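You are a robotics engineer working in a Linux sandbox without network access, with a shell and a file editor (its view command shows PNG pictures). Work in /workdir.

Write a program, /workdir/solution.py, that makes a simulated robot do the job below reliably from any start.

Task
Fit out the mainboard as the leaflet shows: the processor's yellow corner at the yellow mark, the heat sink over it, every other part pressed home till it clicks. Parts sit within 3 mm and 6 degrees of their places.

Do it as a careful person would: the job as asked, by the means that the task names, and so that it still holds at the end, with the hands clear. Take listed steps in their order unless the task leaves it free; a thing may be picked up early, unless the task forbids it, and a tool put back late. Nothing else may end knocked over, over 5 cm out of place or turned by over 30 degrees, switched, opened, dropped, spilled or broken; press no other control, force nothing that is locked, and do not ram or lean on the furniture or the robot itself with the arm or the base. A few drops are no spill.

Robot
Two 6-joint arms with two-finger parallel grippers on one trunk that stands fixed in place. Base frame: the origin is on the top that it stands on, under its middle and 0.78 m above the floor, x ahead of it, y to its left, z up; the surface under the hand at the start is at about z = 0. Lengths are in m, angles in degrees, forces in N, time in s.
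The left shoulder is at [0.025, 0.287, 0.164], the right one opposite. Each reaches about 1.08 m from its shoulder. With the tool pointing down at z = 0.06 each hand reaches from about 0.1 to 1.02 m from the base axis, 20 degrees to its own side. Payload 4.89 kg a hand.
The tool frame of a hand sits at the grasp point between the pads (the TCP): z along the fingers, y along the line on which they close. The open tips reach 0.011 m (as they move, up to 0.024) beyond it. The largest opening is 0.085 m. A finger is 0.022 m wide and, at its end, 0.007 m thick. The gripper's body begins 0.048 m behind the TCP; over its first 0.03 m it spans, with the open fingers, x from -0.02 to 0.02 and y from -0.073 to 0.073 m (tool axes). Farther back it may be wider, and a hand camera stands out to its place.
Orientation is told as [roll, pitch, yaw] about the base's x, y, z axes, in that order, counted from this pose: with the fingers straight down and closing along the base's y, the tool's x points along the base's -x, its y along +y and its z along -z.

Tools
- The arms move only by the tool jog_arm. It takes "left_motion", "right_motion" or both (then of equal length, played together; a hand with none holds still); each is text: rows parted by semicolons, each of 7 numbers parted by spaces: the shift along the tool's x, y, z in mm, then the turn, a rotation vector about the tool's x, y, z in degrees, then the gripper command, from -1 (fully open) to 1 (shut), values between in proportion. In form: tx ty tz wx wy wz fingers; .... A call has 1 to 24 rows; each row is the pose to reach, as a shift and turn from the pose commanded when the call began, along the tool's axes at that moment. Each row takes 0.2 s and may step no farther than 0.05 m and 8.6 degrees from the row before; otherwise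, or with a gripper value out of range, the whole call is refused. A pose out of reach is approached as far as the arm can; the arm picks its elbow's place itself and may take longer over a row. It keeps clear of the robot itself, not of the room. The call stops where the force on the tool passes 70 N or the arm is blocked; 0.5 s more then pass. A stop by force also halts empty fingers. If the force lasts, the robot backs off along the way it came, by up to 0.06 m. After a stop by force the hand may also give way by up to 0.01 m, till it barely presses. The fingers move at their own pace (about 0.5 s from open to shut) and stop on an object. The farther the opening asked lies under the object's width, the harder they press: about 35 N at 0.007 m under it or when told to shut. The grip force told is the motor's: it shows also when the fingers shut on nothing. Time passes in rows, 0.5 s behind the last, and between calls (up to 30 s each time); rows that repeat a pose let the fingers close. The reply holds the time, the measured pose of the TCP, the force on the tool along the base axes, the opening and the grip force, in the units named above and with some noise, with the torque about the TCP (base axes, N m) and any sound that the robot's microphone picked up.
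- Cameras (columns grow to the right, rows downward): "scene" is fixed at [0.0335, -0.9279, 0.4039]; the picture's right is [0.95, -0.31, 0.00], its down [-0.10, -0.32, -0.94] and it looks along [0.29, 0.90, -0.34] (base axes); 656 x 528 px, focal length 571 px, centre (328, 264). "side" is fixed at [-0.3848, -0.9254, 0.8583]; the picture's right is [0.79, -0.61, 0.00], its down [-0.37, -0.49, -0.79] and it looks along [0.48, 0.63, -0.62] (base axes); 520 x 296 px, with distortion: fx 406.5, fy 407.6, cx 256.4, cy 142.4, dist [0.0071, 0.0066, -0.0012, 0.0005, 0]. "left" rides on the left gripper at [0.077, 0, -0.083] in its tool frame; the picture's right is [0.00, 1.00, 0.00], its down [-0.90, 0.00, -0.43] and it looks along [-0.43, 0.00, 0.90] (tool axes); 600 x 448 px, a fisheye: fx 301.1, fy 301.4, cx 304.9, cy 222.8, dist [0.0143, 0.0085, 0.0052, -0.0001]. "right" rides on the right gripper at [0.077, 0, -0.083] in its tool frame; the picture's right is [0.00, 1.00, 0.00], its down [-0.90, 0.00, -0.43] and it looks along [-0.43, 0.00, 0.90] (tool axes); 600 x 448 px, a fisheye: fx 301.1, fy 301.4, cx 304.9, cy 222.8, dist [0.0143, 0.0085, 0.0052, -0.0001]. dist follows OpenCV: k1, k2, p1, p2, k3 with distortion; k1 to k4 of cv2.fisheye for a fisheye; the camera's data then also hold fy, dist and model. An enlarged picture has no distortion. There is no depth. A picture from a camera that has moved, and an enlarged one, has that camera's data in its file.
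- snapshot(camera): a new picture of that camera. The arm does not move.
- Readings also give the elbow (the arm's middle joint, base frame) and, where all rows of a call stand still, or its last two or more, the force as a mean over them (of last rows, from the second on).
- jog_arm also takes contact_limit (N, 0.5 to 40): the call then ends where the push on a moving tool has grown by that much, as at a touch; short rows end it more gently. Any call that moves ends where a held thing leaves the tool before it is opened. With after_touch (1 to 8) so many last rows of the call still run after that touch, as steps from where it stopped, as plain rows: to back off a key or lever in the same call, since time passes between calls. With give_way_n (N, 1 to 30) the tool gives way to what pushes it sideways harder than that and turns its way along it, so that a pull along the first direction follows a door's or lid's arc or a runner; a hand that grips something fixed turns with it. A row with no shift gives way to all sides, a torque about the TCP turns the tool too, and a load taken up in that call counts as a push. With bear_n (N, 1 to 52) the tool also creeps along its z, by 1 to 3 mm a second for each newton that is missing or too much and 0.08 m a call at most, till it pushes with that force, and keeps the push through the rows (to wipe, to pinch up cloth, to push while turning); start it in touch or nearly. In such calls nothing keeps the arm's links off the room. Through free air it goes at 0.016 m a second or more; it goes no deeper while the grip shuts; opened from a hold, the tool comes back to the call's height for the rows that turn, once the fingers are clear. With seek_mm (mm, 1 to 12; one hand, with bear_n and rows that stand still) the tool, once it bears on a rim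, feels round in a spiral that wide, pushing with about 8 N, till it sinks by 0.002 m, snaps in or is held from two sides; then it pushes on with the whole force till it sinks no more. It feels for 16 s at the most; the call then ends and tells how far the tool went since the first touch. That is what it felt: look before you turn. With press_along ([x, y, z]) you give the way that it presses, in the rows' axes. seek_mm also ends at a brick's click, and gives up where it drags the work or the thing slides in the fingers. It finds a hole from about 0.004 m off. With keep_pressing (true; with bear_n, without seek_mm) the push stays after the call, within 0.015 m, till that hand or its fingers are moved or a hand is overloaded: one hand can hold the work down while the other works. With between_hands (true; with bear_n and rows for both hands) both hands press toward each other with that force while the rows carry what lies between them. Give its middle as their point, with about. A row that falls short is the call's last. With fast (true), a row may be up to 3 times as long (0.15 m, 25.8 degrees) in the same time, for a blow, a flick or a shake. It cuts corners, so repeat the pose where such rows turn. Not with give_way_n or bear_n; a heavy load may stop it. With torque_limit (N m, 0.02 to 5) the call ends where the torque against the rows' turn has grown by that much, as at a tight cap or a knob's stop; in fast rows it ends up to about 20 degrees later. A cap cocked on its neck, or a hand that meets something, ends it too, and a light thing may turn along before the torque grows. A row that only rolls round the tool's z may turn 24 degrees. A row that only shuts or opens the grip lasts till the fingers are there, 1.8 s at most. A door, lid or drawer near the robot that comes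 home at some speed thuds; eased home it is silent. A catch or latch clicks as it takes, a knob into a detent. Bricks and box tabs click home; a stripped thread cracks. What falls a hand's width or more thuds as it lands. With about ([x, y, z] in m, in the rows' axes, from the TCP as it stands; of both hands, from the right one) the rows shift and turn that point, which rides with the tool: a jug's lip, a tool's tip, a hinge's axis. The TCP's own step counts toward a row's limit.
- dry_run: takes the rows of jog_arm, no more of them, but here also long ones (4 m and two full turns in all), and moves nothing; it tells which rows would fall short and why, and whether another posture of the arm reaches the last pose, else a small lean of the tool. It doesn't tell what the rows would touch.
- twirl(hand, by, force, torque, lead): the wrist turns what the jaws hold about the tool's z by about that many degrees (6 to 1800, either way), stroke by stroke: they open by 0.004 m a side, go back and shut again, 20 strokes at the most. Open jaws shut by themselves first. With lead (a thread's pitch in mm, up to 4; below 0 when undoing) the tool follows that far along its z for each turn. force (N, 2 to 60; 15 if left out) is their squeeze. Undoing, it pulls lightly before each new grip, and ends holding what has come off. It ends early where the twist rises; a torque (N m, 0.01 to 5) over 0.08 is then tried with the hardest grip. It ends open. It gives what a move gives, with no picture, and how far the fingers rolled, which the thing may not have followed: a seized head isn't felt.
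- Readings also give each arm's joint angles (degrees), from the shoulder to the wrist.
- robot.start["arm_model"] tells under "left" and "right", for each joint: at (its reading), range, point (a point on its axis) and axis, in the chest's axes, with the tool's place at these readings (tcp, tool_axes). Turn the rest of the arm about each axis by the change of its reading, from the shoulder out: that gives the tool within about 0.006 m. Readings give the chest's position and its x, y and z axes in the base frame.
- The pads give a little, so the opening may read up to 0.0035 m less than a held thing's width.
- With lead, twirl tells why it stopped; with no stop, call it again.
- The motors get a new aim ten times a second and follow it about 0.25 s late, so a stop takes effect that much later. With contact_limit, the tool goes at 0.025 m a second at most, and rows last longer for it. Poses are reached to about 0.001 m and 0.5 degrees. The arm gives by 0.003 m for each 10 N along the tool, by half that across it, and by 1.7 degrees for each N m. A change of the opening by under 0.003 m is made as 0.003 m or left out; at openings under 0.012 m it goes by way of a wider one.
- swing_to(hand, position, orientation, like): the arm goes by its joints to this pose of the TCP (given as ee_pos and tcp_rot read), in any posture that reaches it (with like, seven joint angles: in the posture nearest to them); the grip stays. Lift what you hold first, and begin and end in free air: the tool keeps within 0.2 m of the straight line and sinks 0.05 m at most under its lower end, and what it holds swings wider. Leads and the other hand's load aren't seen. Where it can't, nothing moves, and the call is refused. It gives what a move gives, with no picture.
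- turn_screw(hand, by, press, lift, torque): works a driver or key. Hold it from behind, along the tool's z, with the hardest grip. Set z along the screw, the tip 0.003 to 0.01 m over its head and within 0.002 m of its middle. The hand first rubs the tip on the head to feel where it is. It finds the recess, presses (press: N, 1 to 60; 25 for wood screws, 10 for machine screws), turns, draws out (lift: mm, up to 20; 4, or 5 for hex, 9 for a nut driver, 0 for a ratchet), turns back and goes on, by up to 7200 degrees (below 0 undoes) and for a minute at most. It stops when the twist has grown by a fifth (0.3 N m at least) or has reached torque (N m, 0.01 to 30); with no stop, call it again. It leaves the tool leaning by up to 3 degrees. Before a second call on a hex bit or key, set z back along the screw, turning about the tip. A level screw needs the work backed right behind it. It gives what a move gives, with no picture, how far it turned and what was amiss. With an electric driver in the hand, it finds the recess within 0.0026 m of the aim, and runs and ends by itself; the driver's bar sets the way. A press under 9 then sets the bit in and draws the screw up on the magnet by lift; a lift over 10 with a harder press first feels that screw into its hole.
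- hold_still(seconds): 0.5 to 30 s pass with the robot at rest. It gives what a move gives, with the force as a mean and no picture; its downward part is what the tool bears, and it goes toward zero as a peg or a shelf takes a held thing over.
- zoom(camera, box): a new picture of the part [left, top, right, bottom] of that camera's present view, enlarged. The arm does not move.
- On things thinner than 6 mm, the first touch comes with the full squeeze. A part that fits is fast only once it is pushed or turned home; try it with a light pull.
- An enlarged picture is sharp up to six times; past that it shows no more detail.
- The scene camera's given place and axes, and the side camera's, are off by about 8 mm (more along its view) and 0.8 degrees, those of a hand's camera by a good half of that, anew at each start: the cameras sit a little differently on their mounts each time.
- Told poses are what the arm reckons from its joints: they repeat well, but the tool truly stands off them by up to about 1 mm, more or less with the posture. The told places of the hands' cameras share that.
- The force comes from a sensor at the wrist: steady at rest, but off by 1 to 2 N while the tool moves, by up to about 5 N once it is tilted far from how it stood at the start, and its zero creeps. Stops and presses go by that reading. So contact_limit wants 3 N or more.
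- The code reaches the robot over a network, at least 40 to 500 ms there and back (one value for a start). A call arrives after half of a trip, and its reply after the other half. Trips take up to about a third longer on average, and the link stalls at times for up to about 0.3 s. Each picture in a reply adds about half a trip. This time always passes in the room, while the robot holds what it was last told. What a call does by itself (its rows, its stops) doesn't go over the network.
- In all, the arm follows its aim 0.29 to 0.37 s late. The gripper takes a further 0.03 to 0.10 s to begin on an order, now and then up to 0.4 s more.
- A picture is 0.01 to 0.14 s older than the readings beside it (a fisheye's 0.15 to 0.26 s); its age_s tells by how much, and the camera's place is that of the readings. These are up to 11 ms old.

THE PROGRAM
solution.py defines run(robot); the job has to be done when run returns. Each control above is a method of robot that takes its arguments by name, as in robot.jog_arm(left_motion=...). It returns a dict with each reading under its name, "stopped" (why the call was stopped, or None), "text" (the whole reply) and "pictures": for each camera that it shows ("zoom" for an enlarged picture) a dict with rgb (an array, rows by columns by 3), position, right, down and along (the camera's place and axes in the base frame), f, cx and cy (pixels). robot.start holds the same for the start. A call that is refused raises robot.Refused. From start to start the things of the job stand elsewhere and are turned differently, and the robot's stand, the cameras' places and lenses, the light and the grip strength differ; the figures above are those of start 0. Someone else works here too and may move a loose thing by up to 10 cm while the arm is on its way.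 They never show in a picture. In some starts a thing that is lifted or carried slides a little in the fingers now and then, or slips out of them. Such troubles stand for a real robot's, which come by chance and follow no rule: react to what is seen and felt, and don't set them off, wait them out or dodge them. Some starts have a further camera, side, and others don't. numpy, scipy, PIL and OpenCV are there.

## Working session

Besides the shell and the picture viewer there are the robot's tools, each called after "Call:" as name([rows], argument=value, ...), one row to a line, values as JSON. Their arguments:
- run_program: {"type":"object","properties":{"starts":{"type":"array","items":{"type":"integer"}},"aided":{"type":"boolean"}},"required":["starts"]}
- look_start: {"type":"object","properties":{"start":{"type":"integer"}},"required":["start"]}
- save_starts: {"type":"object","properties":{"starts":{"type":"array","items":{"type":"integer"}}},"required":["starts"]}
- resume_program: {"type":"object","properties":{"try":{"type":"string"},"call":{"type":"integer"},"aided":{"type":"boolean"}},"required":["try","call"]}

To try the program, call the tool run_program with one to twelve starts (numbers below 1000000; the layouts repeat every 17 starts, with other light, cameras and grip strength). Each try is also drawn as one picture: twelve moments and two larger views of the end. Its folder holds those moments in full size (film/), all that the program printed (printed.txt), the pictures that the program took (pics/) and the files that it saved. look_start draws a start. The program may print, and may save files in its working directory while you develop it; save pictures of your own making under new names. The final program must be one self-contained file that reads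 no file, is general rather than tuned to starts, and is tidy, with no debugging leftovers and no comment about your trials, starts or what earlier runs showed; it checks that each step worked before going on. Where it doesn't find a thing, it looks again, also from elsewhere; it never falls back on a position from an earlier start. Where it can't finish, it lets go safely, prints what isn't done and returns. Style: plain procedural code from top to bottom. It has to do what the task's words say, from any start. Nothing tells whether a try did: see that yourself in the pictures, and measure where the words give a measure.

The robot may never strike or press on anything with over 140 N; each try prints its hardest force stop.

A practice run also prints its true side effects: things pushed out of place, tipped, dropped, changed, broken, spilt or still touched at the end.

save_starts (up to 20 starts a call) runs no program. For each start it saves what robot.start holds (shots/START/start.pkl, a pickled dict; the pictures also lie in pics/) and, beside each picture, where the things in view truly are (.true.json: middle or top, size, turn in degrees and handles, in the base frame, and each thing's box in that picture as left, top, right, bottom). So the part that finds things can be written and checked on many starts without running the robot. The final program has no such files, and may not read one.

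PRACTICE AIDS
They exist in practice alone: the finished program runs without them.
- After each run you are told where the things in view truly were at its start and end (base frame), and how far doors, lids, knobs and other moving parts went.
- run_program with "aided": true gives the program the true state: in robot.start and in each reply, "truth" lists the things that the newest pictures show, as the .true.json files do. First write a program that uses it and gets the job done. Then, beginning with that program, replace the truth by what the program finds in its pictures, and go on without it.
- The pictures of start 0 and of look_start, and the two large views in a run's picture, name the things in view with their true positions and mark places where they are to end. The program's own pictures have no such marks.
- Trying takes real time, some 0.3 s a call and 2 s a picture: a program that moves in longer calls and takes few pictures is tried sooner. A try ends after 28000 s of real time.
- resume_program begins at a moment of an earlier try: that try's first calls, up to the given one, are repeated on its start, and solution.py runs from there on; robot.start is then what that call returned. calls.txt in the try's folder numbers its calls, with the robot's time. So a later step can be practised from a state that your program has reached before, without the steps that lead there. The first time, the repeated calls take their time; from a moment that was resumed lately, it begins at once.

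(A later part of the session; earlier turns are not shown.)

```bash
cd /workdir && cat src/h_calib.py src/h_find.py
```

```text
# ---------------------------------------------------------------- finding out how the hands' cameras sit


def level_grid(low, high, z, pitch):
    """Points on a level, in rows by y and columns by x."""
    x, y = np.meshgrid(np.arange(low[0], high[0], pitch), np.arange(low[1], high[1], pitch))
    return np.dstack([x, y, np.full(x.shape, float(z))])


def features(view, grid):
    """Marked spots in the picture as it would be from straight above: places on the grid, descriptions, pixels; or None."""
    pixels = project(view, grid).astype(np.float32)
    grey = cv2.cvtColor(sample(view["rgb"], pixels), cv2.COLOR_RGB2GRAY)
    sift = cv2.SIFT_create(3000, contrastThreshold=0.02)
    spots = {spot.pt: cv2.KeyPoint(*spot.pt, spot.size, 0, spot.response, spot.octave)
             for spot in sift.detect(grey, in_picture(view, pixels, 8).astype(np.uint8))}
    if len(spots) < 50:
        return None
    spots, descriptions = sift.compute(grey, list(spots.values()))
    places = np.array([spot.pt for spot in spots]).reshape(-1, 2) - 0.25
    return places, descriptions, sample(pixels, places)


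def feature_tracks(views):
    """Rows of a spot's number, a view's number and the pixel, for spots of the first view that others show too."""
    (places, descriptions, pixels), *others = [view["features"] for view in views]
    rows = [[n, 0, *pixel] for n, pixel in enumerate(pixels)]
    for number, other in enumerate(others, 1):
        for best, second in cv2.BFMatcher().knnMatch(descriptions, other[1], k=2):
            if best.distance < 0.7 * second.distance and np.linalg.norm(places[best.queryIdx] - other[0][best.trainIdx]) < 120:
                rows.append([best.queryIdx, number, *other[2][best.trainIdx]])
    rows = np.array(rows)
    spot = rows[:, 0].astype(int)
    return rows[np.bincount(spot)[spot] >= 4]


def ray_misses(guess, tools, seen_in, ways, spot, weight):
    """By how much the rays to each spot miss their common point.

    The guess holds how the camera sits, and how far the tool stood off its reading at each view.
    """
    poses, offsets = tools @ CAMERA @ from_step(guess[:6]), guess[6:].reshape(-1, 3)
    eyes, ways = (poses[:, :3, 3] + offsets)[seen_in, :, None], poses[seen_in, :3, :3] @ ways[:, :, None]
    across = (np.eye(3) - ways * ways.transpose(0, 2, 1)) * np.sqrt(weight)[:, None, None]
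    normal, side = np.zeros((spot.max() + 1, 3, 3)), np.zeros((spot.max() + 1, 3, 1))
    np.add.at(normal, spot, across @ across)
    np.add.at(side, spot, across @ across @ eyes)
    points = np.linalg.solve(normal + 1e-12 * np.eye(3), side)
    return np.r_[(across @ (points[spot] - eyes)).ravel(), 0.3 * offsets.ravel()]


def fit_mount(views, centre):
    """How the camera sits, from views of the board; None where they don't agree."""
    grid = level_grid(centre - 100, centre + 100, centre[2], 0.22)
    views = [dict(view, features=found) for view in views if (found := features(view, grid))]
    rows = feature_tracks(views) if len(views) > 4 else []
    if len(rows) < 150:
        return None
    spot, seen_in = np.unique(rows[:, 0], return_inverse=True)[1], rows[:, 1].astype(int)
    ways = np.array([rays(dict(views[n], pose=np.eye(4)), pixel) for n, pixel in zip(seen_in, rows[:, 2:])])
    tools, guess, weight = np.array([view["tool"] for view in views]), np.zeros(6 + 3 * len(views)), np.ones(len(rows))
    for tolerance in (3, 1, 0.5, 0.3, 0.3):
        fit = least_squares(ray_misses, guess, args=(tools, seen_in, ways, spot, weight), max_nfev=6)
        guess, miss = fit.x, np.linalg.norm(fit.fun.reshape(-1, 3)[:len(rows)], axis=1) / np.sqrt(weight)
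        weight = 1 / (1 + (miss / tolerance) ** 2) ** 2
    DEBUG("mount", guess[:6], len(rows), np.median(miss), np.abs(guess[6:]).max())
    return CAMERA @ from_step(guess[:6]) if np.median(miss) < 0.25 else None


PAD_OUTLINE = [(side * x + 0.1, tip_ahead(WIDEST) + z) for side in (-1, 1)
               for x, z in ((11, -37), (11, -3.5), (9, -0.5), (7, 0.5))]
OPEN_PADS = make_shape([np.array([[x, side * y, z] for x, z in PAD_OUTLINE for y in (42.5, 49)]) for side in (-1, 1)], 0.7)


def tied_to_fingers(camera, views):
    """Shifts the camera so that the open fingers are where these pictures show them."""
    seen = [dict(view, pose=camera, covers=[]) for view in views]
    pose, score = fit_edges(OPEN_PADS, np.eye(4), seen, (2, 2, 2, 0, 0, 0), (3, 2, 1.2, 0.7, 0.5))
    DEBUG("fingers", pose[:3, 3], score)
    return inverse(pose) @ camera if score > 0.4 else camera


# From where the board is looked at: the point aimed at, counted from its middle, the distance, slant and azimuth.
BOARD_VIEWS = [(0, 0, 290, 5, 180), (-70, 60, 220, 25, 140), (50, 70, 185, 25, 100), (0, 0, 210, 35, 70),
               (40, -40, 280, 5, 40), (-20, 0, 180, 10, 110), (0, 0, 180, 25, 180), (-50, -50, 300, 30, 160),
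               (-60, -70, 200, 40, 220), (60, -60, 240, 20, 260), (-30, 40, 180, 10, 300), (0, 0, 260, 25, 325)]


def calibrate(hand, centre, wide_views):
    """Finds out how this hand's camera sits. Tells whether that worked."""
    side, views = 1 if hand == "right" else -1, []
    for x, y, distance, slant, azimuth in BOARD_VIEWS:
        tool = aimed_at(centre + [x, side * y, 0], distance, slant, side * azimuth)
        views += look_from(hand, tool, ball(centre, 90 if views else 105))
    camera = fit_mount(views, centre)
    if camera is not None:
        mount[hand] = tied_to_fingers(camera, wide_views)
    return camera is not None


# Over which points the right hand looks at the bench; the left one looks at their mirror images.
STATIONS = [(640, -480), (640, -310), (490, -100), (490, -290), (490, -480), (340, -480), (340, -290), (340, -100),
            (170, -100), (180, -280), (200, -480)]


def survey(hand, aside=0):
    """Pictures of this hand's half of the bench, from above; from points that lie so much aside of the usual ones."""
    views = []
    for x, y in STATIONS:
        centre = apply(MIRROR[hand], [x - aside / 2, y + aside, 0])
        patch = level_grid(centre - 130, centre + 131, 10, 65).reshape(-1, 3)
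        views += look_from(hand, viewpoint(hand, patch, 390, slants=(0, 15, 30)), ball(centre, 200))
    return views


# ---------------------------------------------------------------- finding things

MAT = np.array([92.0, 130, 166])
PALETTE = [("mat", MAT), ("mat", (45, 68, 92)), ("black", (35, 37, 41)), ("black", (55, 57, 60)), ("grey", (96, 101, 107)),
           ("pale", (145, 152, 156)), ("pale", (195, 212, 226)), ("cream", (180, 178, 158)), ("orange", (225, 118, 42)),
           ("orange", (130, 65, 22)), ("yellow", (200, 165, 60)), ("yellow", (70, 54, 16)), ("blue", (18, 42, 90)),
           ("blue", (55, 95, 165)), ("blue", (65, 82, 165)), ("blue", (50, 62, 101)), ("red", (150, 62, 58)), ("red", (66, 40, 42)),
           ("green", (40, 94, 64)), ("green", (88, 123, 99))]
TINTS = ["unseen", *dict(PALETTE)]
UPRIGHT, ON_SIDE, ON_END, UPSIDE_DOWN, LEANING = np.eye(4), turn(EY, 90), turn(EX, 90), turn(EY, 180), turn(EY, 25)


def numbers_of(tints):
    return [TINTS.index(tint) for tint in tints.split()]


def look(tints, body, attitudes=(UPRIGHT,), more="", rim=False, swing=180, marks=()):
    """How a thing stands out: the tints and the shape of its outline, how it may lie, and its other tints.

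    With rim, the first piece is a plain border on which other things may lie. swing is how far it may be turned.
    marks are pieces, with their tints, that tell which way round it is.
    """
    shape = make_shape(body, max(1.2, np.ptp(np.vstack(body), axis=0).max() / 30))
    return dict(tints=numbers_of(tints), all_tints=numbers_of(tints + " " + more), shape=shape, attitudes=attitudes,
                rim=rim, swing=swing, marks=marks)


def pieces_of(kind_name, count):
    return KINDS[kind_name]["shape"]["pieces"][:count]


ANY_FACE = (UPRIGHT, ON_SIDE, ON_END, UPSIDE_DOWN)
# In the order in which they are looked for: what has been found no longer misleads the search for the rest.
LOOKS = {
    "board": look("cream green blue black pale grey", [box(-162, 92, -138, 154, 0, 8), box(-150, 80, -114, 130, 8, 12)],
                  more="yellow", rim=True, marks=[(box(-150, 80, -114, 130, 11, 12), "green")]),
    "leaflet": look("cream pale grey green", pieces_of("leaflet", 2), more="black blue red orange yellow",
                    rim=True, swing=60),
    "round heat sink": look("pale black orange grey cream", [block(0, 0, 96, 96, 0, 3), block(0, 0, 56, 56, 27, 32)],
                            more="yellow", rim=True),
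    "blue card": look("blue", pieces_of("blue card", 2)[1:], (ON_SIDE, inverse(ON_SIDE)), "pale"),
    "yellow card": look("yellow", pieces_of("yellow card", 2), (ON_SIDE, inverse(ON_SIDE)), "pale cream"),
    "tray": look("grey", pieces_of("tray", 1)),
    "rack": look("pale grey red black", pieces_of("rack", 1), rim=True),
    "holder": look("pale grey", pieces_of("holder", 1)),
    "memory stick": look("red", [block(10, 0, 113, 5.2, 9, 35.6)], (ON_END, inverse(ON_END)), "black green pale",
                         marks=[(block(0, 0, 133, 1.3, 0, 4), "yellow"), (pieces_of("memory stick", 2)[1], "pale")]),
    "fan": look("black grey blue pale", pieces_of("fan", 1)),
    "chipset heat sink": look("yellow", [block(0, 0, 34, 34, 0, 18)], ANY_FACE, "black"),
    "regulator heat sink": look("blue", [block(0, 0, 14, 42, 0, 24)], ANY_FACE, "black"),
    "processor": look("pale green yellow", pieces_of("processor", 2), (UPRIGHT, LEANING), "black",
                      marks=[(pieces_of("processor", 3)[2], "yellow orange")]),
    "push pin": look("orange", [cone(7, 7, 10, 24, sides=12), cone(5.5, 5.5, 0, 10, sides=12)], (ON_SIDE, UPSIDE_DOWN), "pale"),
    "coin cell": look("pale", [cone(10, 10, 0, 3.2, sides=12)], (UPRIGHT, LEANING), "black"),
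    "beeper": look("black", [cone(7, 7, 0, 12, sides=12), cone(2.4, 2.4, -5.5, 0, sides=8)], (ON_SIDE, UPSIDE_DOWN), "pale"),
}
FIXTURES = ("board", "tray", "rack", "holder")
gains = dict(left=np.ones(3), right=np.ones(3))  # by hand: what brings the mat to its usual colour
handled, dropped = set(), set()  # the names of the parts that have been in a hand, and that have left it unawares
PITCH = 2.0


def steady_attitudes(name):
    """How a part can be laid on the bench."""
    if "card" in name:
        return [inverse(ON_SIDE) @ turn(EZ, -KINDS[name]["slope"])]
    return [attitude for attitude in LOOKS[things[name]["kind"]]["attitudes"] if attitude[2, 2] > -0.5 and attitude is not LEANING]


def level_attitude(pose):
    """How a part would lie on the bare bench: on the face that is lowest in this pose."""
    faces = (UPRIGHT, UPSIDE_DOWN, ON_SIDE, inverse(ON_SIDE), ON_END, inverse(ON_END))
    return max(faces, key=lambda attitude: attitude[2, :3] @ pose[2, :3])


def is_upright(name):
    return level_attitude(things[name]["pose"]) is UPRIGHT


def set_gains(hand, views):
    colours = np.vstack([view["rgb"][::8, ::8].reshape(-1, 3) for view in views]).astype(float)
    red, green, blue = colours.T
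    gains[hand] = MAT / np.median(colours[(blue > 1.4 * red) & (green > 1.2 * red) & (green > 50)], axis=0)


def hue_space(rgb):
    red, green, blue = np.moveaxis(np.log(np.asarray(rgb, np.float32) + 15), -1, 0)
    return np.stack([red - green, blue - green, 0.33 * green], axis=-1)


def tints_of(view):
    """The tint of each pixel; none where the robot hides the bench."""
    if "tints" not in view:
        hues = hue_space(cv2.GaussianBlur(view["rgb"], (0, 0), 0.8) * gains[view["hand"]])
        nearest = cKDTree(hue_space([rgb for _, rgb in PALETTE])).query(hues)[1]
        view["tints"] = np.array([TINTS.index(tint) for tint, _ in PALETTE], np.uint8)[nearest]
        size, eye = view["tints"].shape[::-1], view["pose"][:3, 3]
        ways = rays(view, level_grid((4, 4), size, 0, 8)[..., :2])
        own = np.vstack([view["arms"], FOOT, carried(view["tool"], finger_solids(view["opening"], view["opening"]))])
        blocked = behind(own, eye + ways.reshape(-1, 3) * eye[2] / np.maximum(-ways.reshape(-1, 3)[:, 2:], 0.2), eye)
        view["tints"][cv2.resize(blocked.reshape(ways.shape[:2]).astype(np.float32), size) > 0.1] = 0
    return view["tints"]


def unexplained(view, name):
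    """The view's tints without those of the other known things. A part that has been handled may lie on the board."""
    tints = tints_of(view).copy()
    for other, thing in things.items():
        seen = LOOKS[thing["kind"]]
        skipped = other == name or in_hand(other) or other == "board" and name in handled
        for number, piece in enumerate([] if skipped else seen["shape"]["pieces"]):
            area = silhouette(view, thing["pose"], piece)
            if area.any():
                area = cv2.dilate(area, np.ones((5, 5))) > 0
                own = [n for n in seen["all_tints"] if n < TINTS.index("orange") or number > 0 or not seen["rim"]]
                tints[area] = np.where(np.isin(tints[area], own), TINTS.index("mat") * (thing["kind"] in FIXTURES), tints[area])
    return tints


def outline_view(view, name):
    """The view with only the outline of what has this thing's tints."""
    tints = unexplained(view, name)
    slit = 2 * int(1.6 * view["f"] / view["pose"][2, 3]) + 1
    marked = np.isin(tints, LOOKS[things[name]["kind"]]["tints"]).astype(np.float32)
    marked = cv2.morphologyEx(marked, cv2.MORPH_CLOSE, cv2.getStructuringElement(cv2.MORPH_ELLIPSE, (slit, slit)))
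    marked[tints == 0] = np.nan
    return dict(view, outline=marked, edges=4 * cv2.GaussianBlur(marked, (7, 7), 1.5)[..., None])


def resting(form, attitude):
    """The pose in which a shape lies on the bench in this attitude, with its middle over the origin."""
    corners = apply(attitude, form["corners"])
    low, high = corners.min(axis=0), corners.max(axis=0)
    return shift(*-(low + high)[:2] / 2, -low[2]) @ attitude


def from_above(outlines, grid):
    """For each point of a level grid, from -1 to 1: how far these views agree that it is inside their outlines."""
    seen = []
    for view in outlines:
        pixels = project(view, grid)
        seen.append(np.where(in_picture(view, pixels), sample(view["outline"], pixels), np.nan))
    return (np.nansum(2 * np.array(seen) - 1, axis=0) / (np.isfinite(seen).sum(axis=0) + 0.3)).astype(np.float32)


def board_middle(views):
    """Roughly where the board is, by its green; None if there is too little of that."""
    grid = level_grid(*bench_area(), 12, 5)
    green = [dict(view, outline=np.where(tints_of(view), tints_of(view) == TINTS.index("green"), np.float32("nan")))
             for view in views]
    share = cv2.blur(np.maximum(from_above(green, grid), 0), (49, 49), borderType=cv2.BORDER_CONSTANT)
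    DEBUG("note", "green", share.max())
    return grid[share > 0.9 * share.max()].mean(axis=0) if share.max() > 0.08 else None


def likely_poses(kind_name, outlines, low, high, floor):
    """For the few places at this height where the thing's outline best covers its tints: the poses to try there."""
    grid = level_grid(low, high, floor + 10, PITCH)
    plan = from_above(outlines, grid)
    form, radius = LOOKS[kind_name]["shape"], KINDS[kind_name]["radius"]
    half, rim = int(radius / PITCH) + 8, 2 * int(np.clip(radius / 10, 2, 6)) + 1
    poses, responses, turns = [], [], np.array(HANDLING.get(kind_name, {}).get("turns", [UPRIGHT]))
    for attitude in LOOKS[kind_name]["attitudes"]:
        for yaw in np.arange(-LOOKS[kind_name]["swing"], LOOKS[kind_name]["swing"], 30 if radius < 28 else 15 if radius < 60 else 7.5):
            pose = turn(EZ, yaw) @ resting(form, attitude)
            if all(np.abs(pose @ turns - other)[:, :3, :3].max(axis=(1, 2)).min() > 0.01 for other in poses):
                inside = np.zeros((2 * half + 1, 2 * half + 1), np.float32)
                corners = (apply(pose, form["corners"])[:, :2] / PITCH + half) * 16
                cv2.fillConvexPoly(inside, cv2.convexHull(corners.astype(np.int32)), 1, shift=4)
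                around = cv2.dilate(inside, np.ones((rim, rim))) - inside
                poses.append(pose)
                responses.append(cv2.filter2D(plan, -1, inside / inside.sum() - around / around.sum(),
                                              borderType=cv2.BORDER_CONSTANT).ravel())
    responses, spots, places = np.array(responses), grid.reshape(-1, 3)[:, :2], []
    while len(places) < 3 and responses.max() > 0.25:
        near = np.flatnonzero(np.linalg.norm(spots - spots[responses.max(axis=0).argmax()], axis=1) < 0.6 * radius + 5)
        values, best = responses[:, near].max(axis=1), near[responses[:, near].argmax(axis=1)]
        places.append([shift(*spots[best[n]], floor) @ poses[n] for n in np.argsort(-values)[:12] if values[n] > 0.75 * values.max()])
        responses[:, near] = 0
    return places


def likelihood(name, pose):
    """How well a loose part may be in this pose: not sunk into the bench or a plate, not inside a thing, not in the air."""
    form, others = KINDS[NAMES[name]], np.vstack([ROOM[:1], on_bench([name])])
    own, plates = carried(pose, form["solids"]), [solids_of(other)[:1] for other in FIXTURES if other in things]
    core = carried(pose @ shift(*form["middle"]), solid(0, 0, 0, 0, 0, 0))
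    return (np.interp(gap(own, np.vstack([ROOM[:1]] + plates), 1), (-10, -2), (0.67, 1))
            * np.interp(gap(core, others, 1), (-2, 0), (0.5, 1)) * np.interp(gap(own, others, 12), (3, 12), (1, 0.6)))


def raised(name, pose):
    """The pose lifted till a loose part is no longer inside a fixture or a fitted part."""
    below = np.vstack([ROOM[:1]] + [solids_of(other) for other in (*FIXTURES, *fitted) if other in things])
    while NAMES[name] in HANDLING and gap(carried(pose, KINDS[NAMES[name]]["solids"]), below, 1) < -0.3:
        pose = shift(z=0.5) @ pose
    return pose


def best_views(views, points, count):
    """The views that show a good part of these points from nearest by."""
    views = [view for view in views if in_picture(view, project(view, points), 10).mean() > 0.25]
    return sorted(views, key=lambda view: np.linalg.norm(view["pose"][:3, 3] - points.mean(axis=0)))[:count]


def silhouette(view, pose, piece):
    """The pixels that a convex piece covers."""
    area, corners = np.zeros(view["rgb"].shape[:2], np.uint8), apply(pose, piece)
    corners = corners[apply(inverse(view["pose"]), corners)[:, 2] > 20]
    if len(corners) > 2:
        cv2.fillConvexPoly(area, cv2.convexHull(project(view, corners).round().astype(np.int32)), 1)
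    return area


def filled(kind_name, pose, outlines, enough=1.0):
    """The share of a thing's silhouette that shows its tints; no view counts for more than enough."""
    form, shares, weights = LOOKS[kind_name]["shape"], [], []
    for view in outlines:
        inside = np.concatenate([view["outline"][silhouette(view, pose, piece) > 0] for piece in form["pieces"]])
        shown = 1.05 - behind(view["covers"], apply(pose, form["points"][::4]), view["pose"][:3, 3]).mean()
        shares.append(min(enough, np.nansum(inside) / (np.isfinite(inside).sum() + 1)))
        weights.append(shown * np.isfinite(inside).sum() + 1)
    return np.average(shares, weights=weights)


def marks_shown(kind_name, pose, views):
    """How many of a thing's marks these views show in their places."""
    shown = 0.0
    for piece, tints in LOOKS[kind_name]["marks"]:
        inside = np.concatenate([tints_of(view)[silhouette(view, pose, piece) > 0] for view in views])
        shown += min(1.0, 2 * np.isin(inside, numbers_of(tints)).sum() / (len(inside) + 1))
    return shown


def try_pose(name, pose, views, outlines, level=True, rough=True):
    """Fits the thing from this pose on: if that is rough, first by its outline; then by all its edges.

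    With level, it keeps its height and doesn't tilt. Gives a score and the pose.
    """
    kind_name = things[name]["kind"]
    form, size = LOOKS[kind_name]["shape"], max(1.0, KINDS[kind_name]["radius"] / 45)
    centre, count = apply(pose, KINDS[kind_name]["middle"]), 5 if size < 2 else 10
    views, outlines = (best_views(some, apply(pose, form["points"]), count) for some in (views, outlines))
    if not views:
        return 0.0, pose
    free = np.array([1, 1, not level, not level, not level, 1])
    pose, covered = fit_edges(form, pose, outlines, rough * free * [4, 4, 2, 5, 5, 10],
                              (6 * size, 4 * size, 3 * size, 2 * size, 2) if rough else (2,), shift(*centre))
    grain = max(0.5, 1.2 * np.linalg.norm(views[-1]["pose"][:3, 3] - centre) / views[-1]["f"])
    pose, score = fit_edges(KINDS[kind_name]["shape"], pose, views, free * [1, 1, 1, 2, 2, 2], (1.5 * size, 1.2, grain), shift(*centre))
    likely = (1 if level else 0.9) * (likelihood(name, pose) if kind_name in HANDLING else 1)
    score += 0.5 * covered + 0.2 * marks_shown(kind_name, pose, views)
    return score * filled(kind_name, pose, outlines, 0.45) / 0.45 * likely, pose


def usual_poses(kind_name):
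    """The poses of a part in those of its stands that no other part takes."""
    fixture, places = HANDLING.get(kind_name, {}).get("stands", (None, []))
    taken = [middle_of(other) for other in things if things[other]["kind"] == kind_name]
    return [pose for pose in things[fixture]["pose"] @ np.array(places)
            if np.linalg.norm(apply(pose, KINDS[kind_name]["middle"]) - taken, axis=1).min() > 8] if fixture in things else []


def levelled(kind_name, pose):
    """The pose tipped about the thing's middle till the face that is lowest lies level."""
    middle, up = apply(pose, KINDS[kind_name]["middle"]), pose[:3, :3] @ level_attitude(pose)[2, :3]
    return shift(*middle) @ turn(np.cross(up, EZ), angle_between(up, EZ)) @ shift(*-middle) @ pose


def tipped(kind_name, pose):
    """The pose tipped about the thing's middle, toward all sides."""
    middle = apply(pose, KINDS[kind_name]["middle"])
    return [shift(*middle) @ turn(spin[:3, 0], tilt) @ shift(*-middle) @ pose for spin in SPINS[::3] for tilt in (20, 45)]


def find(name, views, low, high, least=0.45):
    """Looks for a thing in this part of the bench, and notes where it is. Tells whether it was found.

    What has fallen may lie on top of other things, and aslant.
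    """
    kind_name, before, fallen = NAMES[name], things.get(name), name in dropped
    things[name], loose = dict(kind=kind_name, pose=shift(z=-1000)), kind_name in HANDLING
    views = [with_covers(view, name) for view in views]
    outlines = [outline_view(view, name) for view in views]
    tried = [(0.0, UPRIGHT)]
    for pose in [] if fallen else usual_poses(kind_name):
        for start in [pose] + round_about(pose) * bool(before):
            score, fit = try_pose(name, start, views, outlines)
            tried.append((1.3 * score, fit))
    sure = max(score for score, _ in tried) > 0.9
    for rough in (True, False) if before else ():
        tried.append(try_pose(name, before["pose"], views, outlines, not loose, rough))
    for floor in [] if sure else [0, 14, 30, 50] if fallen else [0]:
        for number, poses in enumerate(likely_poses(kind_name, outlines, low, high, floor)):
            if number + floor == 0 or max(score for score, _ in tried) < 0.7:
                tried += [try_pose(name, raised(name, pose), views, outlines, level)
                          for pose in poses for level in {not floor, not loose}]
    for _, pose in sorted(tried, key=lambda entry: -entry[0])[:3] if fallen else []:
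        tried += [try_pose(name, start, views, outlines, False) for start in tipped(kind_name, pose)]
        tried.append(try_pose(name, levelled(kind_name, pose), views, outlines, True, False))
    score, things[name]["pose"] = max(tried, key=lambda entry: entry[0])
    DEBUG("find", name, tried)
    if score < least:
        del things[name]
        things.update({name: before} if before else {})
    return score >= least


def mark_changes(view, first):
    """Lets what looks in this picture as it did in an earlier one from the same place count as bare mat."""
    pixels = level_grid((0, 0), view["rgb"].shape[1::-1], 0, 1)[..., :2]
    before = sample(first["rgb"], project(first, on_level(view, pixels, 12)))
    change = hue_space(cv2.GaussianBlur(view["rgb"], (0, 0), 1.2)) - hue_space(cv2.GaussianBlur(before, (0, 0), 1.2))
    changed = np.linalg.norm(change - np.median(change, axis=(0, 1)), axis=2) > 0.12
    changed = cv2.morphologyEx(changed.astype(np.uint8), cv2.MORPH_OPEN, np.ones((3, 3)))
    changed = cv2.morphologyEx(changed, cv2.MORPH_CLOSE, np.ones((7, 7)))
    for name in handled - dropped:
        changed |= silhouette(view, things[name]["pose"], KINDS[NAMES[name]]["shape"]["corners"])
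    tints_of(view)[(changed == 0) & (tints_of(view) > 0)] = TINTS.index("mat")
    DEBUG("change", view, before, changed)


def changes_since(firsts):
    """Takes these pictures again, to look at what has changed."""
    views = []
    for first in sorted(firsts, key=lambda view: view["hand"] != now["hand"]):
        for view in look_from(first["hand"], first["tool"], first["subject"]):
            mark_changes(view, first)
            views.append(view)
    return views


def bench_area():
    """The corners of the part of the bench that belongs to this job."""
    y = things["board"]["pose"][1, 3] if "board" in things else 0
    return np.array([-20, y - 560]), np.array([790, y + 590])


COUNTS = {kind_name: max(1, [step[0] for step in JOB].count(kind_name)) for kind_name in LOOKS}
NAMES = {kind_name + f" {n + 1}" * (count > 1): kind_name for kind_name, count in COUNTS.items() for n in range(count)}
```

```bash
cd /workdir && ls runs | tail -30; cat cl.sh sumlog.py ed.py mk.sh
```

```text
018_start1
018_start2
018_start8
019_start0
020_start0
020_start1
020_start2
020_start7
021_start3
021_start4
021_start5
021_start6
022_start3
022_start4
022_start5
022_start6
023_start12
023_start13
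023_start14
023_start5
024_start12
024_start13
024_start14
024_start15
025_start16
025_start24
025_start26
025_start29
026_start9
027_start9
#!/bin/bash
# compact log
sed -E 's/the commanded pose is now the measured one//; s/ +/ /g; s/\[ /[/g; s/ \]/]/g' "$@" | cut -c1-${W:-170}
import sys,glob,re
run=sys.argv[1]
for d in sorted(glob.glob(f'runs/{run}_start*'),key=lambda d:int(d.split('start')[1])):
    L=open(d+'/log.txt').read().split('\n')[:-1]; done=sum('DONE' in l for l in L)
    print('##',d[5:],'done',done,L[-1][:8],open(d+'/printed.txt').read().strip().split('\n')[-1][:90] if glob.glob(d+'/printed.txt') else '')
    out=[]
    for i,l in enumerate(L):
        m=re.search(r'_hand_\S+ moved \[(.*?)\]',l)
        big=m and max(abs(float(x)) for x in m.group(1).split())>2
        low=re.search(r'_(pre|hand|seat|seated)_.*score 0\.[0-3]',l)
        if re.search(r'TROUBLE|!!|searching|no move|put failed|setting down|sought|blocked|missing \[.+\]|NONE|INDUCED',l) and 'sank and' not in l and not re.search(r'fell short .. .* ..$',l) or big or low or ' tips ' in l and 'coincell' not in ''.join(L[i-8:i]):
            out.append('    '+re.sub(r'\s+',' ',l.replace('the commanded pose is now the measured one','').replace('note ',''))[:130])
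    n=int(sys.argv[2]) if len(sys.argv)>2 else 10
    print('\n'.join(out[:n])+(f'\n    ... {len(out)-n} more' if len(out)>n else ''),end='\n' if out else '')
import sys
def sub(f,*pairs):
    p='/workdir/'+(f if '.' in f else 'src/'+f+'.py'); s=open(p).read()
    for a,b in zip(pairs[::2],pairs[1::2]):
        assert s.count(a)==1,(f,s.count(a),a[:70]); s=s.replace(a,b)
    open(p,'w').write(s)
def redef(f,name,new):
    import re
    p='/workdir/'+(f if '.' in f else 'src/'+f+'.py'); s=open(p).read()
    m=re.search(r'^def '+name+r'\(.*?(?=^\S|\Z)(?<=\n)',s[0:],re.S|re.M)
    i=s.index('def '+name+'(',m.start()); j=re.search(r'\n(?=[^\s])|\Z',s[i+4:]).end()+i+4
    tail=s[j:]
    s=s[:i]+new.strip('\n')+('\n\n\n' if tail and new.strip() else '\n' if new.strip() else '')+tail
    open(p,'w').write(s)
#!/bin/bash
# mk.sh extra...  -> solution.py
cd /workdir; cat src/*.py "$@" > solution.py; python3 -m py_compile solution.py
```

```bash
cd /workdir && grep -n "DONE" runs/025_start16/log.txt | tail -3; awk '/DONE memory stick/{f=1} f' runs/025_start16/log.txt | W=190 ./cl.sh | head -120
```

```text
211:[864] note DONE memory stick
271:[1064] note DONE memory stick
291:[1108] note DONE memory stick
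[864] note DONE memory stick
[872] 097_close_stick2 2 [1.44, 1.43, 1.43] at [292.5 253.8 26.] up [0. 0. 1.] x [0.99 -0.11 -0.] TRUE- [-0.5 0.2 -0.] tilt 0
[872] == PLAN memory stick 2 left (1, 0, 0) cost 0.89 to board [-5. -88. 14. 0. 0. 0.] cpu 211
[876] 098_pre_stick2 moved [0.3 0.2 0.1 -0. 0.1 0.] score 0.67 TRUE- [-0.9 -0. -0.1] tilt 0
[881] down [292.3 253.7 55.3] F [-0.1 -0.1 0.] w 14.7 
[882] shut [292.2 253.8 55.3] F [-0.3 -0.2 0.5] w 5.3 
[884] lifted [291.9 253.9 79.8] F [-0.2 -0.1 -0.9] w 5.3 
[884] note load 1.1
[890] 100_seat_board moved [0.2 0.3 -0. -0. 0. 0.] score 0.59
[890] note slid [0.2 0. 0. 0. 0.6 0.] 0.5 291
[890] 101_hand_stick2 moved [-0.7 0. -0.2 -0. 1.4 -0.1] score 0.42 TRUE- [-1. -0.9 -3.3] tilt 0 before TRUE- [-1.7 -0.9 -3.5] tilt 0
[894] touch [389.9 -88.2 70.4] F [-0.5 -1.1 0.] w 5.3 touch [-0.8 -0.3 9.2 0.1 0.2 0.2]
[896] press [389.9 -88.1 70.5] F [-6.1 -0.2 9.5] w 5.3 
[896] light [389.9 -88.1 70.5] F [-6.1 -0.2 9.5] w 5.3 [-0.8 -0.2 9.3 0.1 0.2 0.2]
[913] press [387.8 -88.2 67.8] F [9.4 3.7 8.3] w 5.7 
[913] sought [387.8 -88.2 67.8] F [9.4 3.7 8.3] w 5.7 [-1.6 -0.3 6.6 0. -1.4 0.8]
[913] TEXT: left joints allow a turn about the tool's z of: [220.0, -130.0] | the left tool went since the first touch: [-0.002, -0.0003, -0.0029]
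[914] note put failed doesn't go in
[916] 102_seat_board moved [-0.7 0. -0.1 -0. 0. 0.] score 0.51
[916] note slid [-0.1 -0. -0.2 -0. 0.3 -0.1] 0.56 291
[916] 103_hand_stick2 moved [-0.1 0. 0. -0. 0.6 0.] score 0.46 TRUE- [-0. 0.3 -3.3] tilt 3 before TRUE- [-0.1 0.3 -3.3] tilt 3
[920] touch [389. -88.2 70.3] F [-2.4 0.2 -0.1] w 5.3 touch [-1. -0.4 9.2 -0. 0.4 -0.3]
[922] press [388.4 -88.1 69.5] F [-5.4 -0.1 8.] w 5.3 
[922] light [388.4 -88.1 69.5] F [-5.4 -0.1 8.] w 5.3 [-1.3 -0.5 8.4 -0.2 0.1 -0.3]
[939] press [386.8 -87. 67.8] F [4.7 0.7 10.9] w 6.1 
[939] sought [386.8 -87. 67.8] F [4.7 0.7 10.9] w 6.1 [-2.1 0. 6.7 -1. -0.9 2.5]
[939] TEXT: left joints allow a turn about the tool's z of: [220.0, -120.0] | the left tool went since the first touch: [-0.0016, 0.001, -0.0017]
[940] !! jog left fell short [] [386. -87. 81.] []
[940] note put failed doesn't go in
[940] note setting down rack [292.08 254.32 8.2]
[945] !! jog left fell short [] [285. 252. 81.] []
[948] open [285.2 252.3 71.2] F [0.1 0.1 0.] w 16.0 
[949] note TROUBLE memory stick 2 doesn't go in
[955] 104_close_stick2 2 [1.26, 1.25, 1.25] at [289.5 270.9 17.8] up [0.09 0.99 0.06] x [1. -0.09 -0.03] TRUE- [-0.5 0.1 0.2] tilt 86
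[955] note HAND OVER right (2, 180, 0) [330. 0. 130. -45. 0. 0.] 4
[983] 105_pre_stick2 moved [-0.8 0. -0.1 -0. -0.2 -0.4] score 0.64 TRUE- [0.3 0.1 0.3] tilt 86
[987] down [238. 274.2 40.2] F [0.6 0.6 0.2] w 46.0 
[989] shut [238.6 276.1 44.4] F [0.5 4.4 9.] w 22.9 
[1014] 106_close_stick3 2 [1.67, 1.67, 1.67] at [289.4 226.2 26.1] up [0. -0. 1.] x [1. -0.1 -0.] TRUE- [-0.4 -0.2 -0.1] tilt 0
[1014] == PLAN memory stick 3 left (1, 0, 0) cost 0.89 to board [-5. -88. 14. 0. 0. 0.] cpu 223
[1022] 107_pre_stick3 moved [0.1 0. 0. 0. 0.1 -0.] score 0.68 TRUE- [-0.5 -0.2 -0.1] tilt 0
[1026] down [289.1 226.3 53.8] F [-0.2 -0.3 0.] w 15.5 
[1028] shut [289.1 226.3 53.8] F [-0.2 -0.3 0.2] w 5.3 
[1030] lifted [289.5 226.3 78.6] F [-0.1 0.2 -1.] w 5.3 
[1030] note load 1.3
[1035] 109_seat_board moved [-0.1 -0.3 -0. -0. 0. 0.] score 0.25
[1035] note slid [0.1 -0. -0.2 -0. 0.2 -0.] 0.68 276
[1035] 110_hand_stick3 moved [-0.3 -0. 0.1 0. 0.4 0.1] score 0.49 TRUE- [-1.3 -0.1 -0.5] tilt 0 before TRUE- [-1.7 -0.1 -0.4] tilt 0
[1039] touch [390.2 -87.7 72.9] F [0.2 -0.1 0.5] w 5.3 touch [-0.2 -0.2 13.5 -0.2 0.1 0.2]
[1041] press [390.3 -87.8 72.9] F [-1.1 1.1 7.] w 5.3 
[1041] light [390.3 -87.8 72.9] F [-1.1 1.1 7.] w 5.3 [-0.1 -0.3 13.5 -0.2 0.1 0.2]
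[1051] press [391.2 -86.5 64.] F [0.6 0.3 1.8] w 5.3 stopped in row 5 (left hand): it sank and bears again, or is held from two sides; 
[1051] sought [391.2 -86.5 64.] F [0.6 0.3 1.8] w 5.3 stopped in row 5 (left hand): it sank and bears again, or is held from two sides; [-0.3 0.2 4.7 -1.3 1.5 0.2]
[1051] TEXT: left joints allow a turn about the tool's z of: [210.0, -130.0] | the left tool went since the first touch: [0.0011, 0.0013, -0.0088] | stopped in row 5 (left hand): it sank and
[1053] press [390.8 -86.4 59.3] F [-3. 1.7 29.8] w 5.3 heard: snap 
[1053] pressed [390.8 -86.4 59.3] F [-3. 1.7 29.8] w 5.3 heard: snap [-0.6 0. -0. -1.6 1.3 0.2]
[1056] open [390.7 -86.4 59.3] F [0. -0.3 0.4] w 10.1 
[1057] !! jog left fell short [] [391. -84. 91.] []
[1064] 111_seated_stick3 moved [0.3 0.1 0.2 0.5 -1.1 0.] score 0.61 TRUE- [-0.8 0.1 0.1] tilt 1
[1064] note offset [0.11 0.3 0.17 -1.13 0.2 0.21]
[1064] note DONE memory stick
[1072] 112_close_stick4 2 [1.42, 1.42, 1.42] at [286.6 199.3 26.] up [0. 0. 1.] x [0.99 -0.1 -0.] TRUE- [-0.6 -0.3 -0.] tilt 0
[1072] == PLAN memory stick 4 left (1, 0, 0) cost 0.89 to board [-5. 66. 14. 0. 0. 0.] cpu 227
[1077] 113_pre_stick4 moved [0.1 -0.3 0. 0.1 0.1 0.1] score 0.66 TRUE- [-0.7 0. -0.1] tilt 0
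[1081] down [286.7 199.4 54.3] F [-0.1 -0.1 0.3] w 19.1 
[1082] shut [286.6 199.4 54.3] F [-0.1 -0.4 0.6] w 5.3 
[1085] lifted [286.7 199.3 78.9] F [0.1 0. -0.7] w 5.3 
[1085] note load 1.0
[1089] 115_seat_board moved [0. 0.1 0. 0. -0. 0.] score 0.54
[1089] note slid [0.1 0. -0.1 0. -0. 0.] 0.67 287
[1089] 116_hand_stick4 moved [-0.1 0. 0.2 -0. 0.3 0.] score 0.52 TRUE- [-0.6 -0.1 -0.3] tilt 0 before TRUE- [-0.7 -0.1 -0.1] tilt 0
[1093] touch [390.5 66.5 65.7] F [0.1 0.1 -0.3] w 5.3 touch [0.1 0.1 6. -0.1 0.2 0.3]
[1095] press [390.3 66.4 64.8] F [-2.4 1.4 6.8] w 5.3 
[1095] light [390.3 66.4 64.8] F [-2.4 1.4 6.8] w 5.3 [-0. 0.1 5.1 -0. 0.1 0.3]
[1097] press [390.3 66.3 59.2] F [-3. 0. 29.5] w 5.3 heard: snap 
[1097] pressed [390.3 66.3 59.2] F [-3. 0. 29.5] w 5.3 heard: snap [0.5 -0.1 -0.5 -0.1 -0.5 0.3]
[1099] open [390.3 66.3 59.2] F [-0.2 -0.1 0.2] w 16.0 
[1101] !! jog left fell short [] [389. 68. 92.] []
[1108] 117_seated_stick4 moved [-0. -0.1 0.9 -0.4 0.5 -0.1] score 0.64 TRUE- [-0.7 -0.2 -0.] tilt 0
[1108] note offset [0.25 -0.29 0.32 -0.5 0.07 0.13]
[1108] note DONE memory stick
[1115] 118_close_stick2 2 [1.41, 1.01, 1.01] at [289.5 267.1 16.3] up [0.1 0.99 0.08] x [1. -0.1 -0.01] TRUE- [-0.5 -0.1 0.7] tilt 86
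[1115] note HAND OVER right (2, 180, 0) [330. 0. 130. -45. 0. 0.] 4
[1136] 119_pre_stick2 moved [0. -0.4 0. 0. 0.2 0.2] score 0.53 TRUE- [-0.5 0.3 0.7] tilt 86
[1140] down [238.6 270.8 38.4] F [0.7 0.5 0.1] w 49.6 
[1142] !! jog right stopped in row 1 (right hand): the held thing left the tool; [] [239. 271. 45.] []
[1142] shut [239.1 270.8 44.8] F [0.7 1.5 2.] w 23.5 stopped in row 1 (right hand): the held thing left the tool; 
[1166] 120_close_stick2 2 [1.26, 1.22, 1.22] at [290. 255. 18.6] up [0.05 1. -0.] x [1. -0.05 -0.] TRUE- [-1. -0. -0.6] tilt 90
[1174] 121_close_rack 2 [0.84, 0.84, 0.84] at [290.3 238.5 8.] up [-0. -0. 1.] x [-1. 0.09 -0.]
[1182] 122_close_stick2 2 [1.23, 1.23, 1.21] at [290.1 254.9 18.6] up [0.05 1. -0.] x [1. -0.05 0.] TRUE- [-1.1 0.1 -0.6] tilt 90
[1190] 123_close_stick2 2 [1.19, 1.19, 1.09] at [289.9 254.9 18.6] up [0.05 1. -0.] x [1. -0.05 0.] TRUE- [-0.9 0.1 -0.6] tilt 90
[1190] note HAND OVER left (2, 180, 0) [330. 0. 130. -0. -68.88 166.3] 4
[1201] 124_pre_stick2 moved [0.3 0. 0.1 -0. 0.1 0.1] score 0.55 TRUE- [-1.2 0. -0.7] tilt 90
[1205] down [342.2 252.5 40.7] F [0. 0. -0.2] w 49.1 
[1207] !! jog left stopped in row 1 (left hand): the held thing left the tool; [] [342. 252. 42.] []
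[1207] shut [342.3 251.6 42.1] F [0.3 -1. 1.2] w 23.5 stopped in row 1 (left hand): the held thing left the tool; 
[1215] 125_close_stick2 2 [1.07, 1.07, 1.07] at [289.8 246.5 17.8] up [0.08 0.96 0.27] x [1. -0.08 -0.02] TRUE- [-0.8 0.5 0.2] tilt 70
[1224] 126_close_rack 2 [0.84, 0.84, 0.84] at [290.4 238.1 8.] up [0. 0. 1.] x [-1. 0.09 0.]
[1230] 127_close_stick2 2 [1.14, 1.14, 1.14] at [289.8 246.8 18.6] up [0.08 0.96 0.26] x [1. -0.08 -0.03] TRUE- [-0.8 0.2 -0.6] tilt 70
[1230] note no move memory stick 2
[1240] 128_close_bluecard 2 [1.0, 1.0, 1.0] at [512.2 114.3 9.8] up [0.99 0.08 -0.12] x [0.12 0.06 0.99]
[1240] == PLAN blue card NONE cpu 259
[1250] 129_close_stick2 2 [1.2, 1.17, 1.13] at [308.8 245.1 17.3] up [0.08 0.95 0.29] x [-1. 0.09 -0.01] TRUE- [-19.8 1.9 0.7] tilt 70
[1257] 130_close_rack 2 [0.91, 0.91, 0.91] at [290.3 238.1 8.] up [-0. 0. 1.] x [-1. 0.09 -0.]
[1264] 131_close_stick2 2 [1.19, 1.19, 1.18] at [289. 247. 16.7] up [0.08 0.95 0.29] x [1. -0.09 0.] TRUE- [-0. -0. 1.3] tilt 70
[1264] note no move memory stick 2
[1273] 132_close_bluecard 2 [0.98, 0.98, 0.98] at [512.1 114.4 9.8] up [0.99 0.08 -0.12] x [0.12 0.06 0.99]
[1273] == PLAN blue card NONE cpu 267
[1281] 133_close_stick2 2 [1.16, 1.16, 1.15] at [308.9 245.1 17.] up [0.08 0.95 0.29] x [-1. 0.09 -0.01] TRUE- [-19.9 1.9 1.] tilt 70
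[1289] 134_close_rack 2 [0.91, 0.91, 0.91] at [290. 238.1 8.] up [-0. 0. 1.] x [1. -0.09 0.]
[1296] 135_close_stick2 2 [1.07, 1.0, 1.0] at [289.4 246.4 16.4] up [0.07 0.96 0.27] x [1. -0.07 -0.01] TRUE- [-0.4 0.6 1.6] tilt 70
[1296] note no move memory stick 2
[1305] 136_close_bluecard 2 [0.95, 0.95, 0.95] at [512.2 114.1 9.8] up [0.99 0.08 -0.12] x [0.12 0.06 0.99]
[1305] == PLAN blue card NONE cpu 277
```

```bash
cd /workdir && W=330 ./cl.sh runs/027_start9/log.txt | tail -22; ls runs/027_start9 | head -50; cat grid.py
```

```text
left_joint angles: [34.4, -9.0, 0.0, 126.3, 119.1, 87.2, -147.8]
left_elbow: [0.0011, 0.4519, 0.584
[78] bear ('right', array([340.4, -128.9, 160.4]), 'F', [-5.0, 48.6, 2.7], 'T', [0.71, 0.06, -0.51], 'w 2.4') ('left', array([299. , 79.6, 165.8]), 'F', [4.6, -48.8, -4.2], 'T', [-0.23, -0.01, -0.54], 'w 2.7') None []
[78] clock: 78.3
left_ee_pos: [0.299, 0.0796, 0.1658]
left_tcp_rot: [3.4, 0.2, 177.8]
left_wrist_force: [4.6, -48.8, -4.2]
left_wrist_torque: [-0.23, -0.01, -0.54]
left_width: 0.0027
left_gripper_force: 33.6
left_joint angles: [34.4, -9.1, 0.0, 126.4, 119.3, 87.2, -147.8]
left_elbow: [0.0011, 0.4519, 0.5
[83] bear ('right', array([340. , -130.7, 160.5]), 'F', [-4.7, 49.0, 2.9], 'T', [0.7, 0.12, -0.51], 'w 2.4') ('left', array([298.9, 79.5, 165.8]), 'F', [4.0, -48.3, -4.1], 'T', [-0.3, -0.08, -0.56], 'w 2.7') None []
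[83] clock: 82.8
left_ee_pos: [0.2989, 0.0795, 0.1658]
left_tcp_rot: [3.5, 0.3, 177.7]
left_wrist_force: [4.0, -48.3, -4.1]
left_wrist_torque: [-0.3, -0.08, -0.56]
left_width: 0.0027
left_gripper_force: 33.4
left_joint angles: [34.4, -9.1, 0.0, 126.5, 119.4, 87.2, -147.8]
left_elbow: [0.0002, 0.4519, 0.5
001_close_yellowcarda.jpg
001_close_yellowcarda.pkl
001_close_yellowcardb.jpg
001_close_yellowcardb.pkl
002_close_bluecarda.jpg
002_close_bluecarda.pkl
002_close_bluecardb.jpg
002_close_bluecardb.pkl
003_pre_bluecarda.jpg
003_pre_bluecarda.pkl
004_ref.pkl
005_seat_holdera.jpg
005_seat_holdera.pkl
006_pre_yellowcarda.jpg
006_pre_yellowcarda.pkl
007_ref.pkl
a.jpg
b20.jpg
b40.jpg
c0.jpg
c1.jpg
c2.jpg
calls.txt
film
film.png
log.txt
pics
printed.txt
solution.py
import cv2,numpy as np,sys
# usage: grid.py out cols size [flip] files...
out,cols,size=sys.argv[1],int(sys.argv[2]),int(sys.argv[3]); fs=sys.argv[4:]; flip=False
if fs[0]=='flip': flip=True; fs=fs[1:]
ims=[]
for f in fs:
    im=cv2.imread(f)
    if flip: im=np.ascontiguousarray(im[::-1,::-1])
    s=size/max(im.shape[:2]); im=cv2.resize(im,None,fx=s,fy=s,interpolation=cv2.INTER_AREA if s<1 else cv2.INTER_CUBIC)
    cv2.putText(im,f.split('/')[-1][:-4],(3,14),0,0.5,(0,255,255),1)
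    ims.append(im)
H=max(i.shape[0] for i in ims); W=max(i.shape[1] for i in ims)
ims=[np.pad(i,((0,H-i.shape[0]),(0,W-i.shape[1]),(0,0))) for i in ims]
while len(ims)%cols: ims.append(np.zeros_like(ims[0]))
cv2.imwrite(out,np.vstack([np.hstack(ims[i:i+cols]) for i in range(0,len(ims),cols)]))
```

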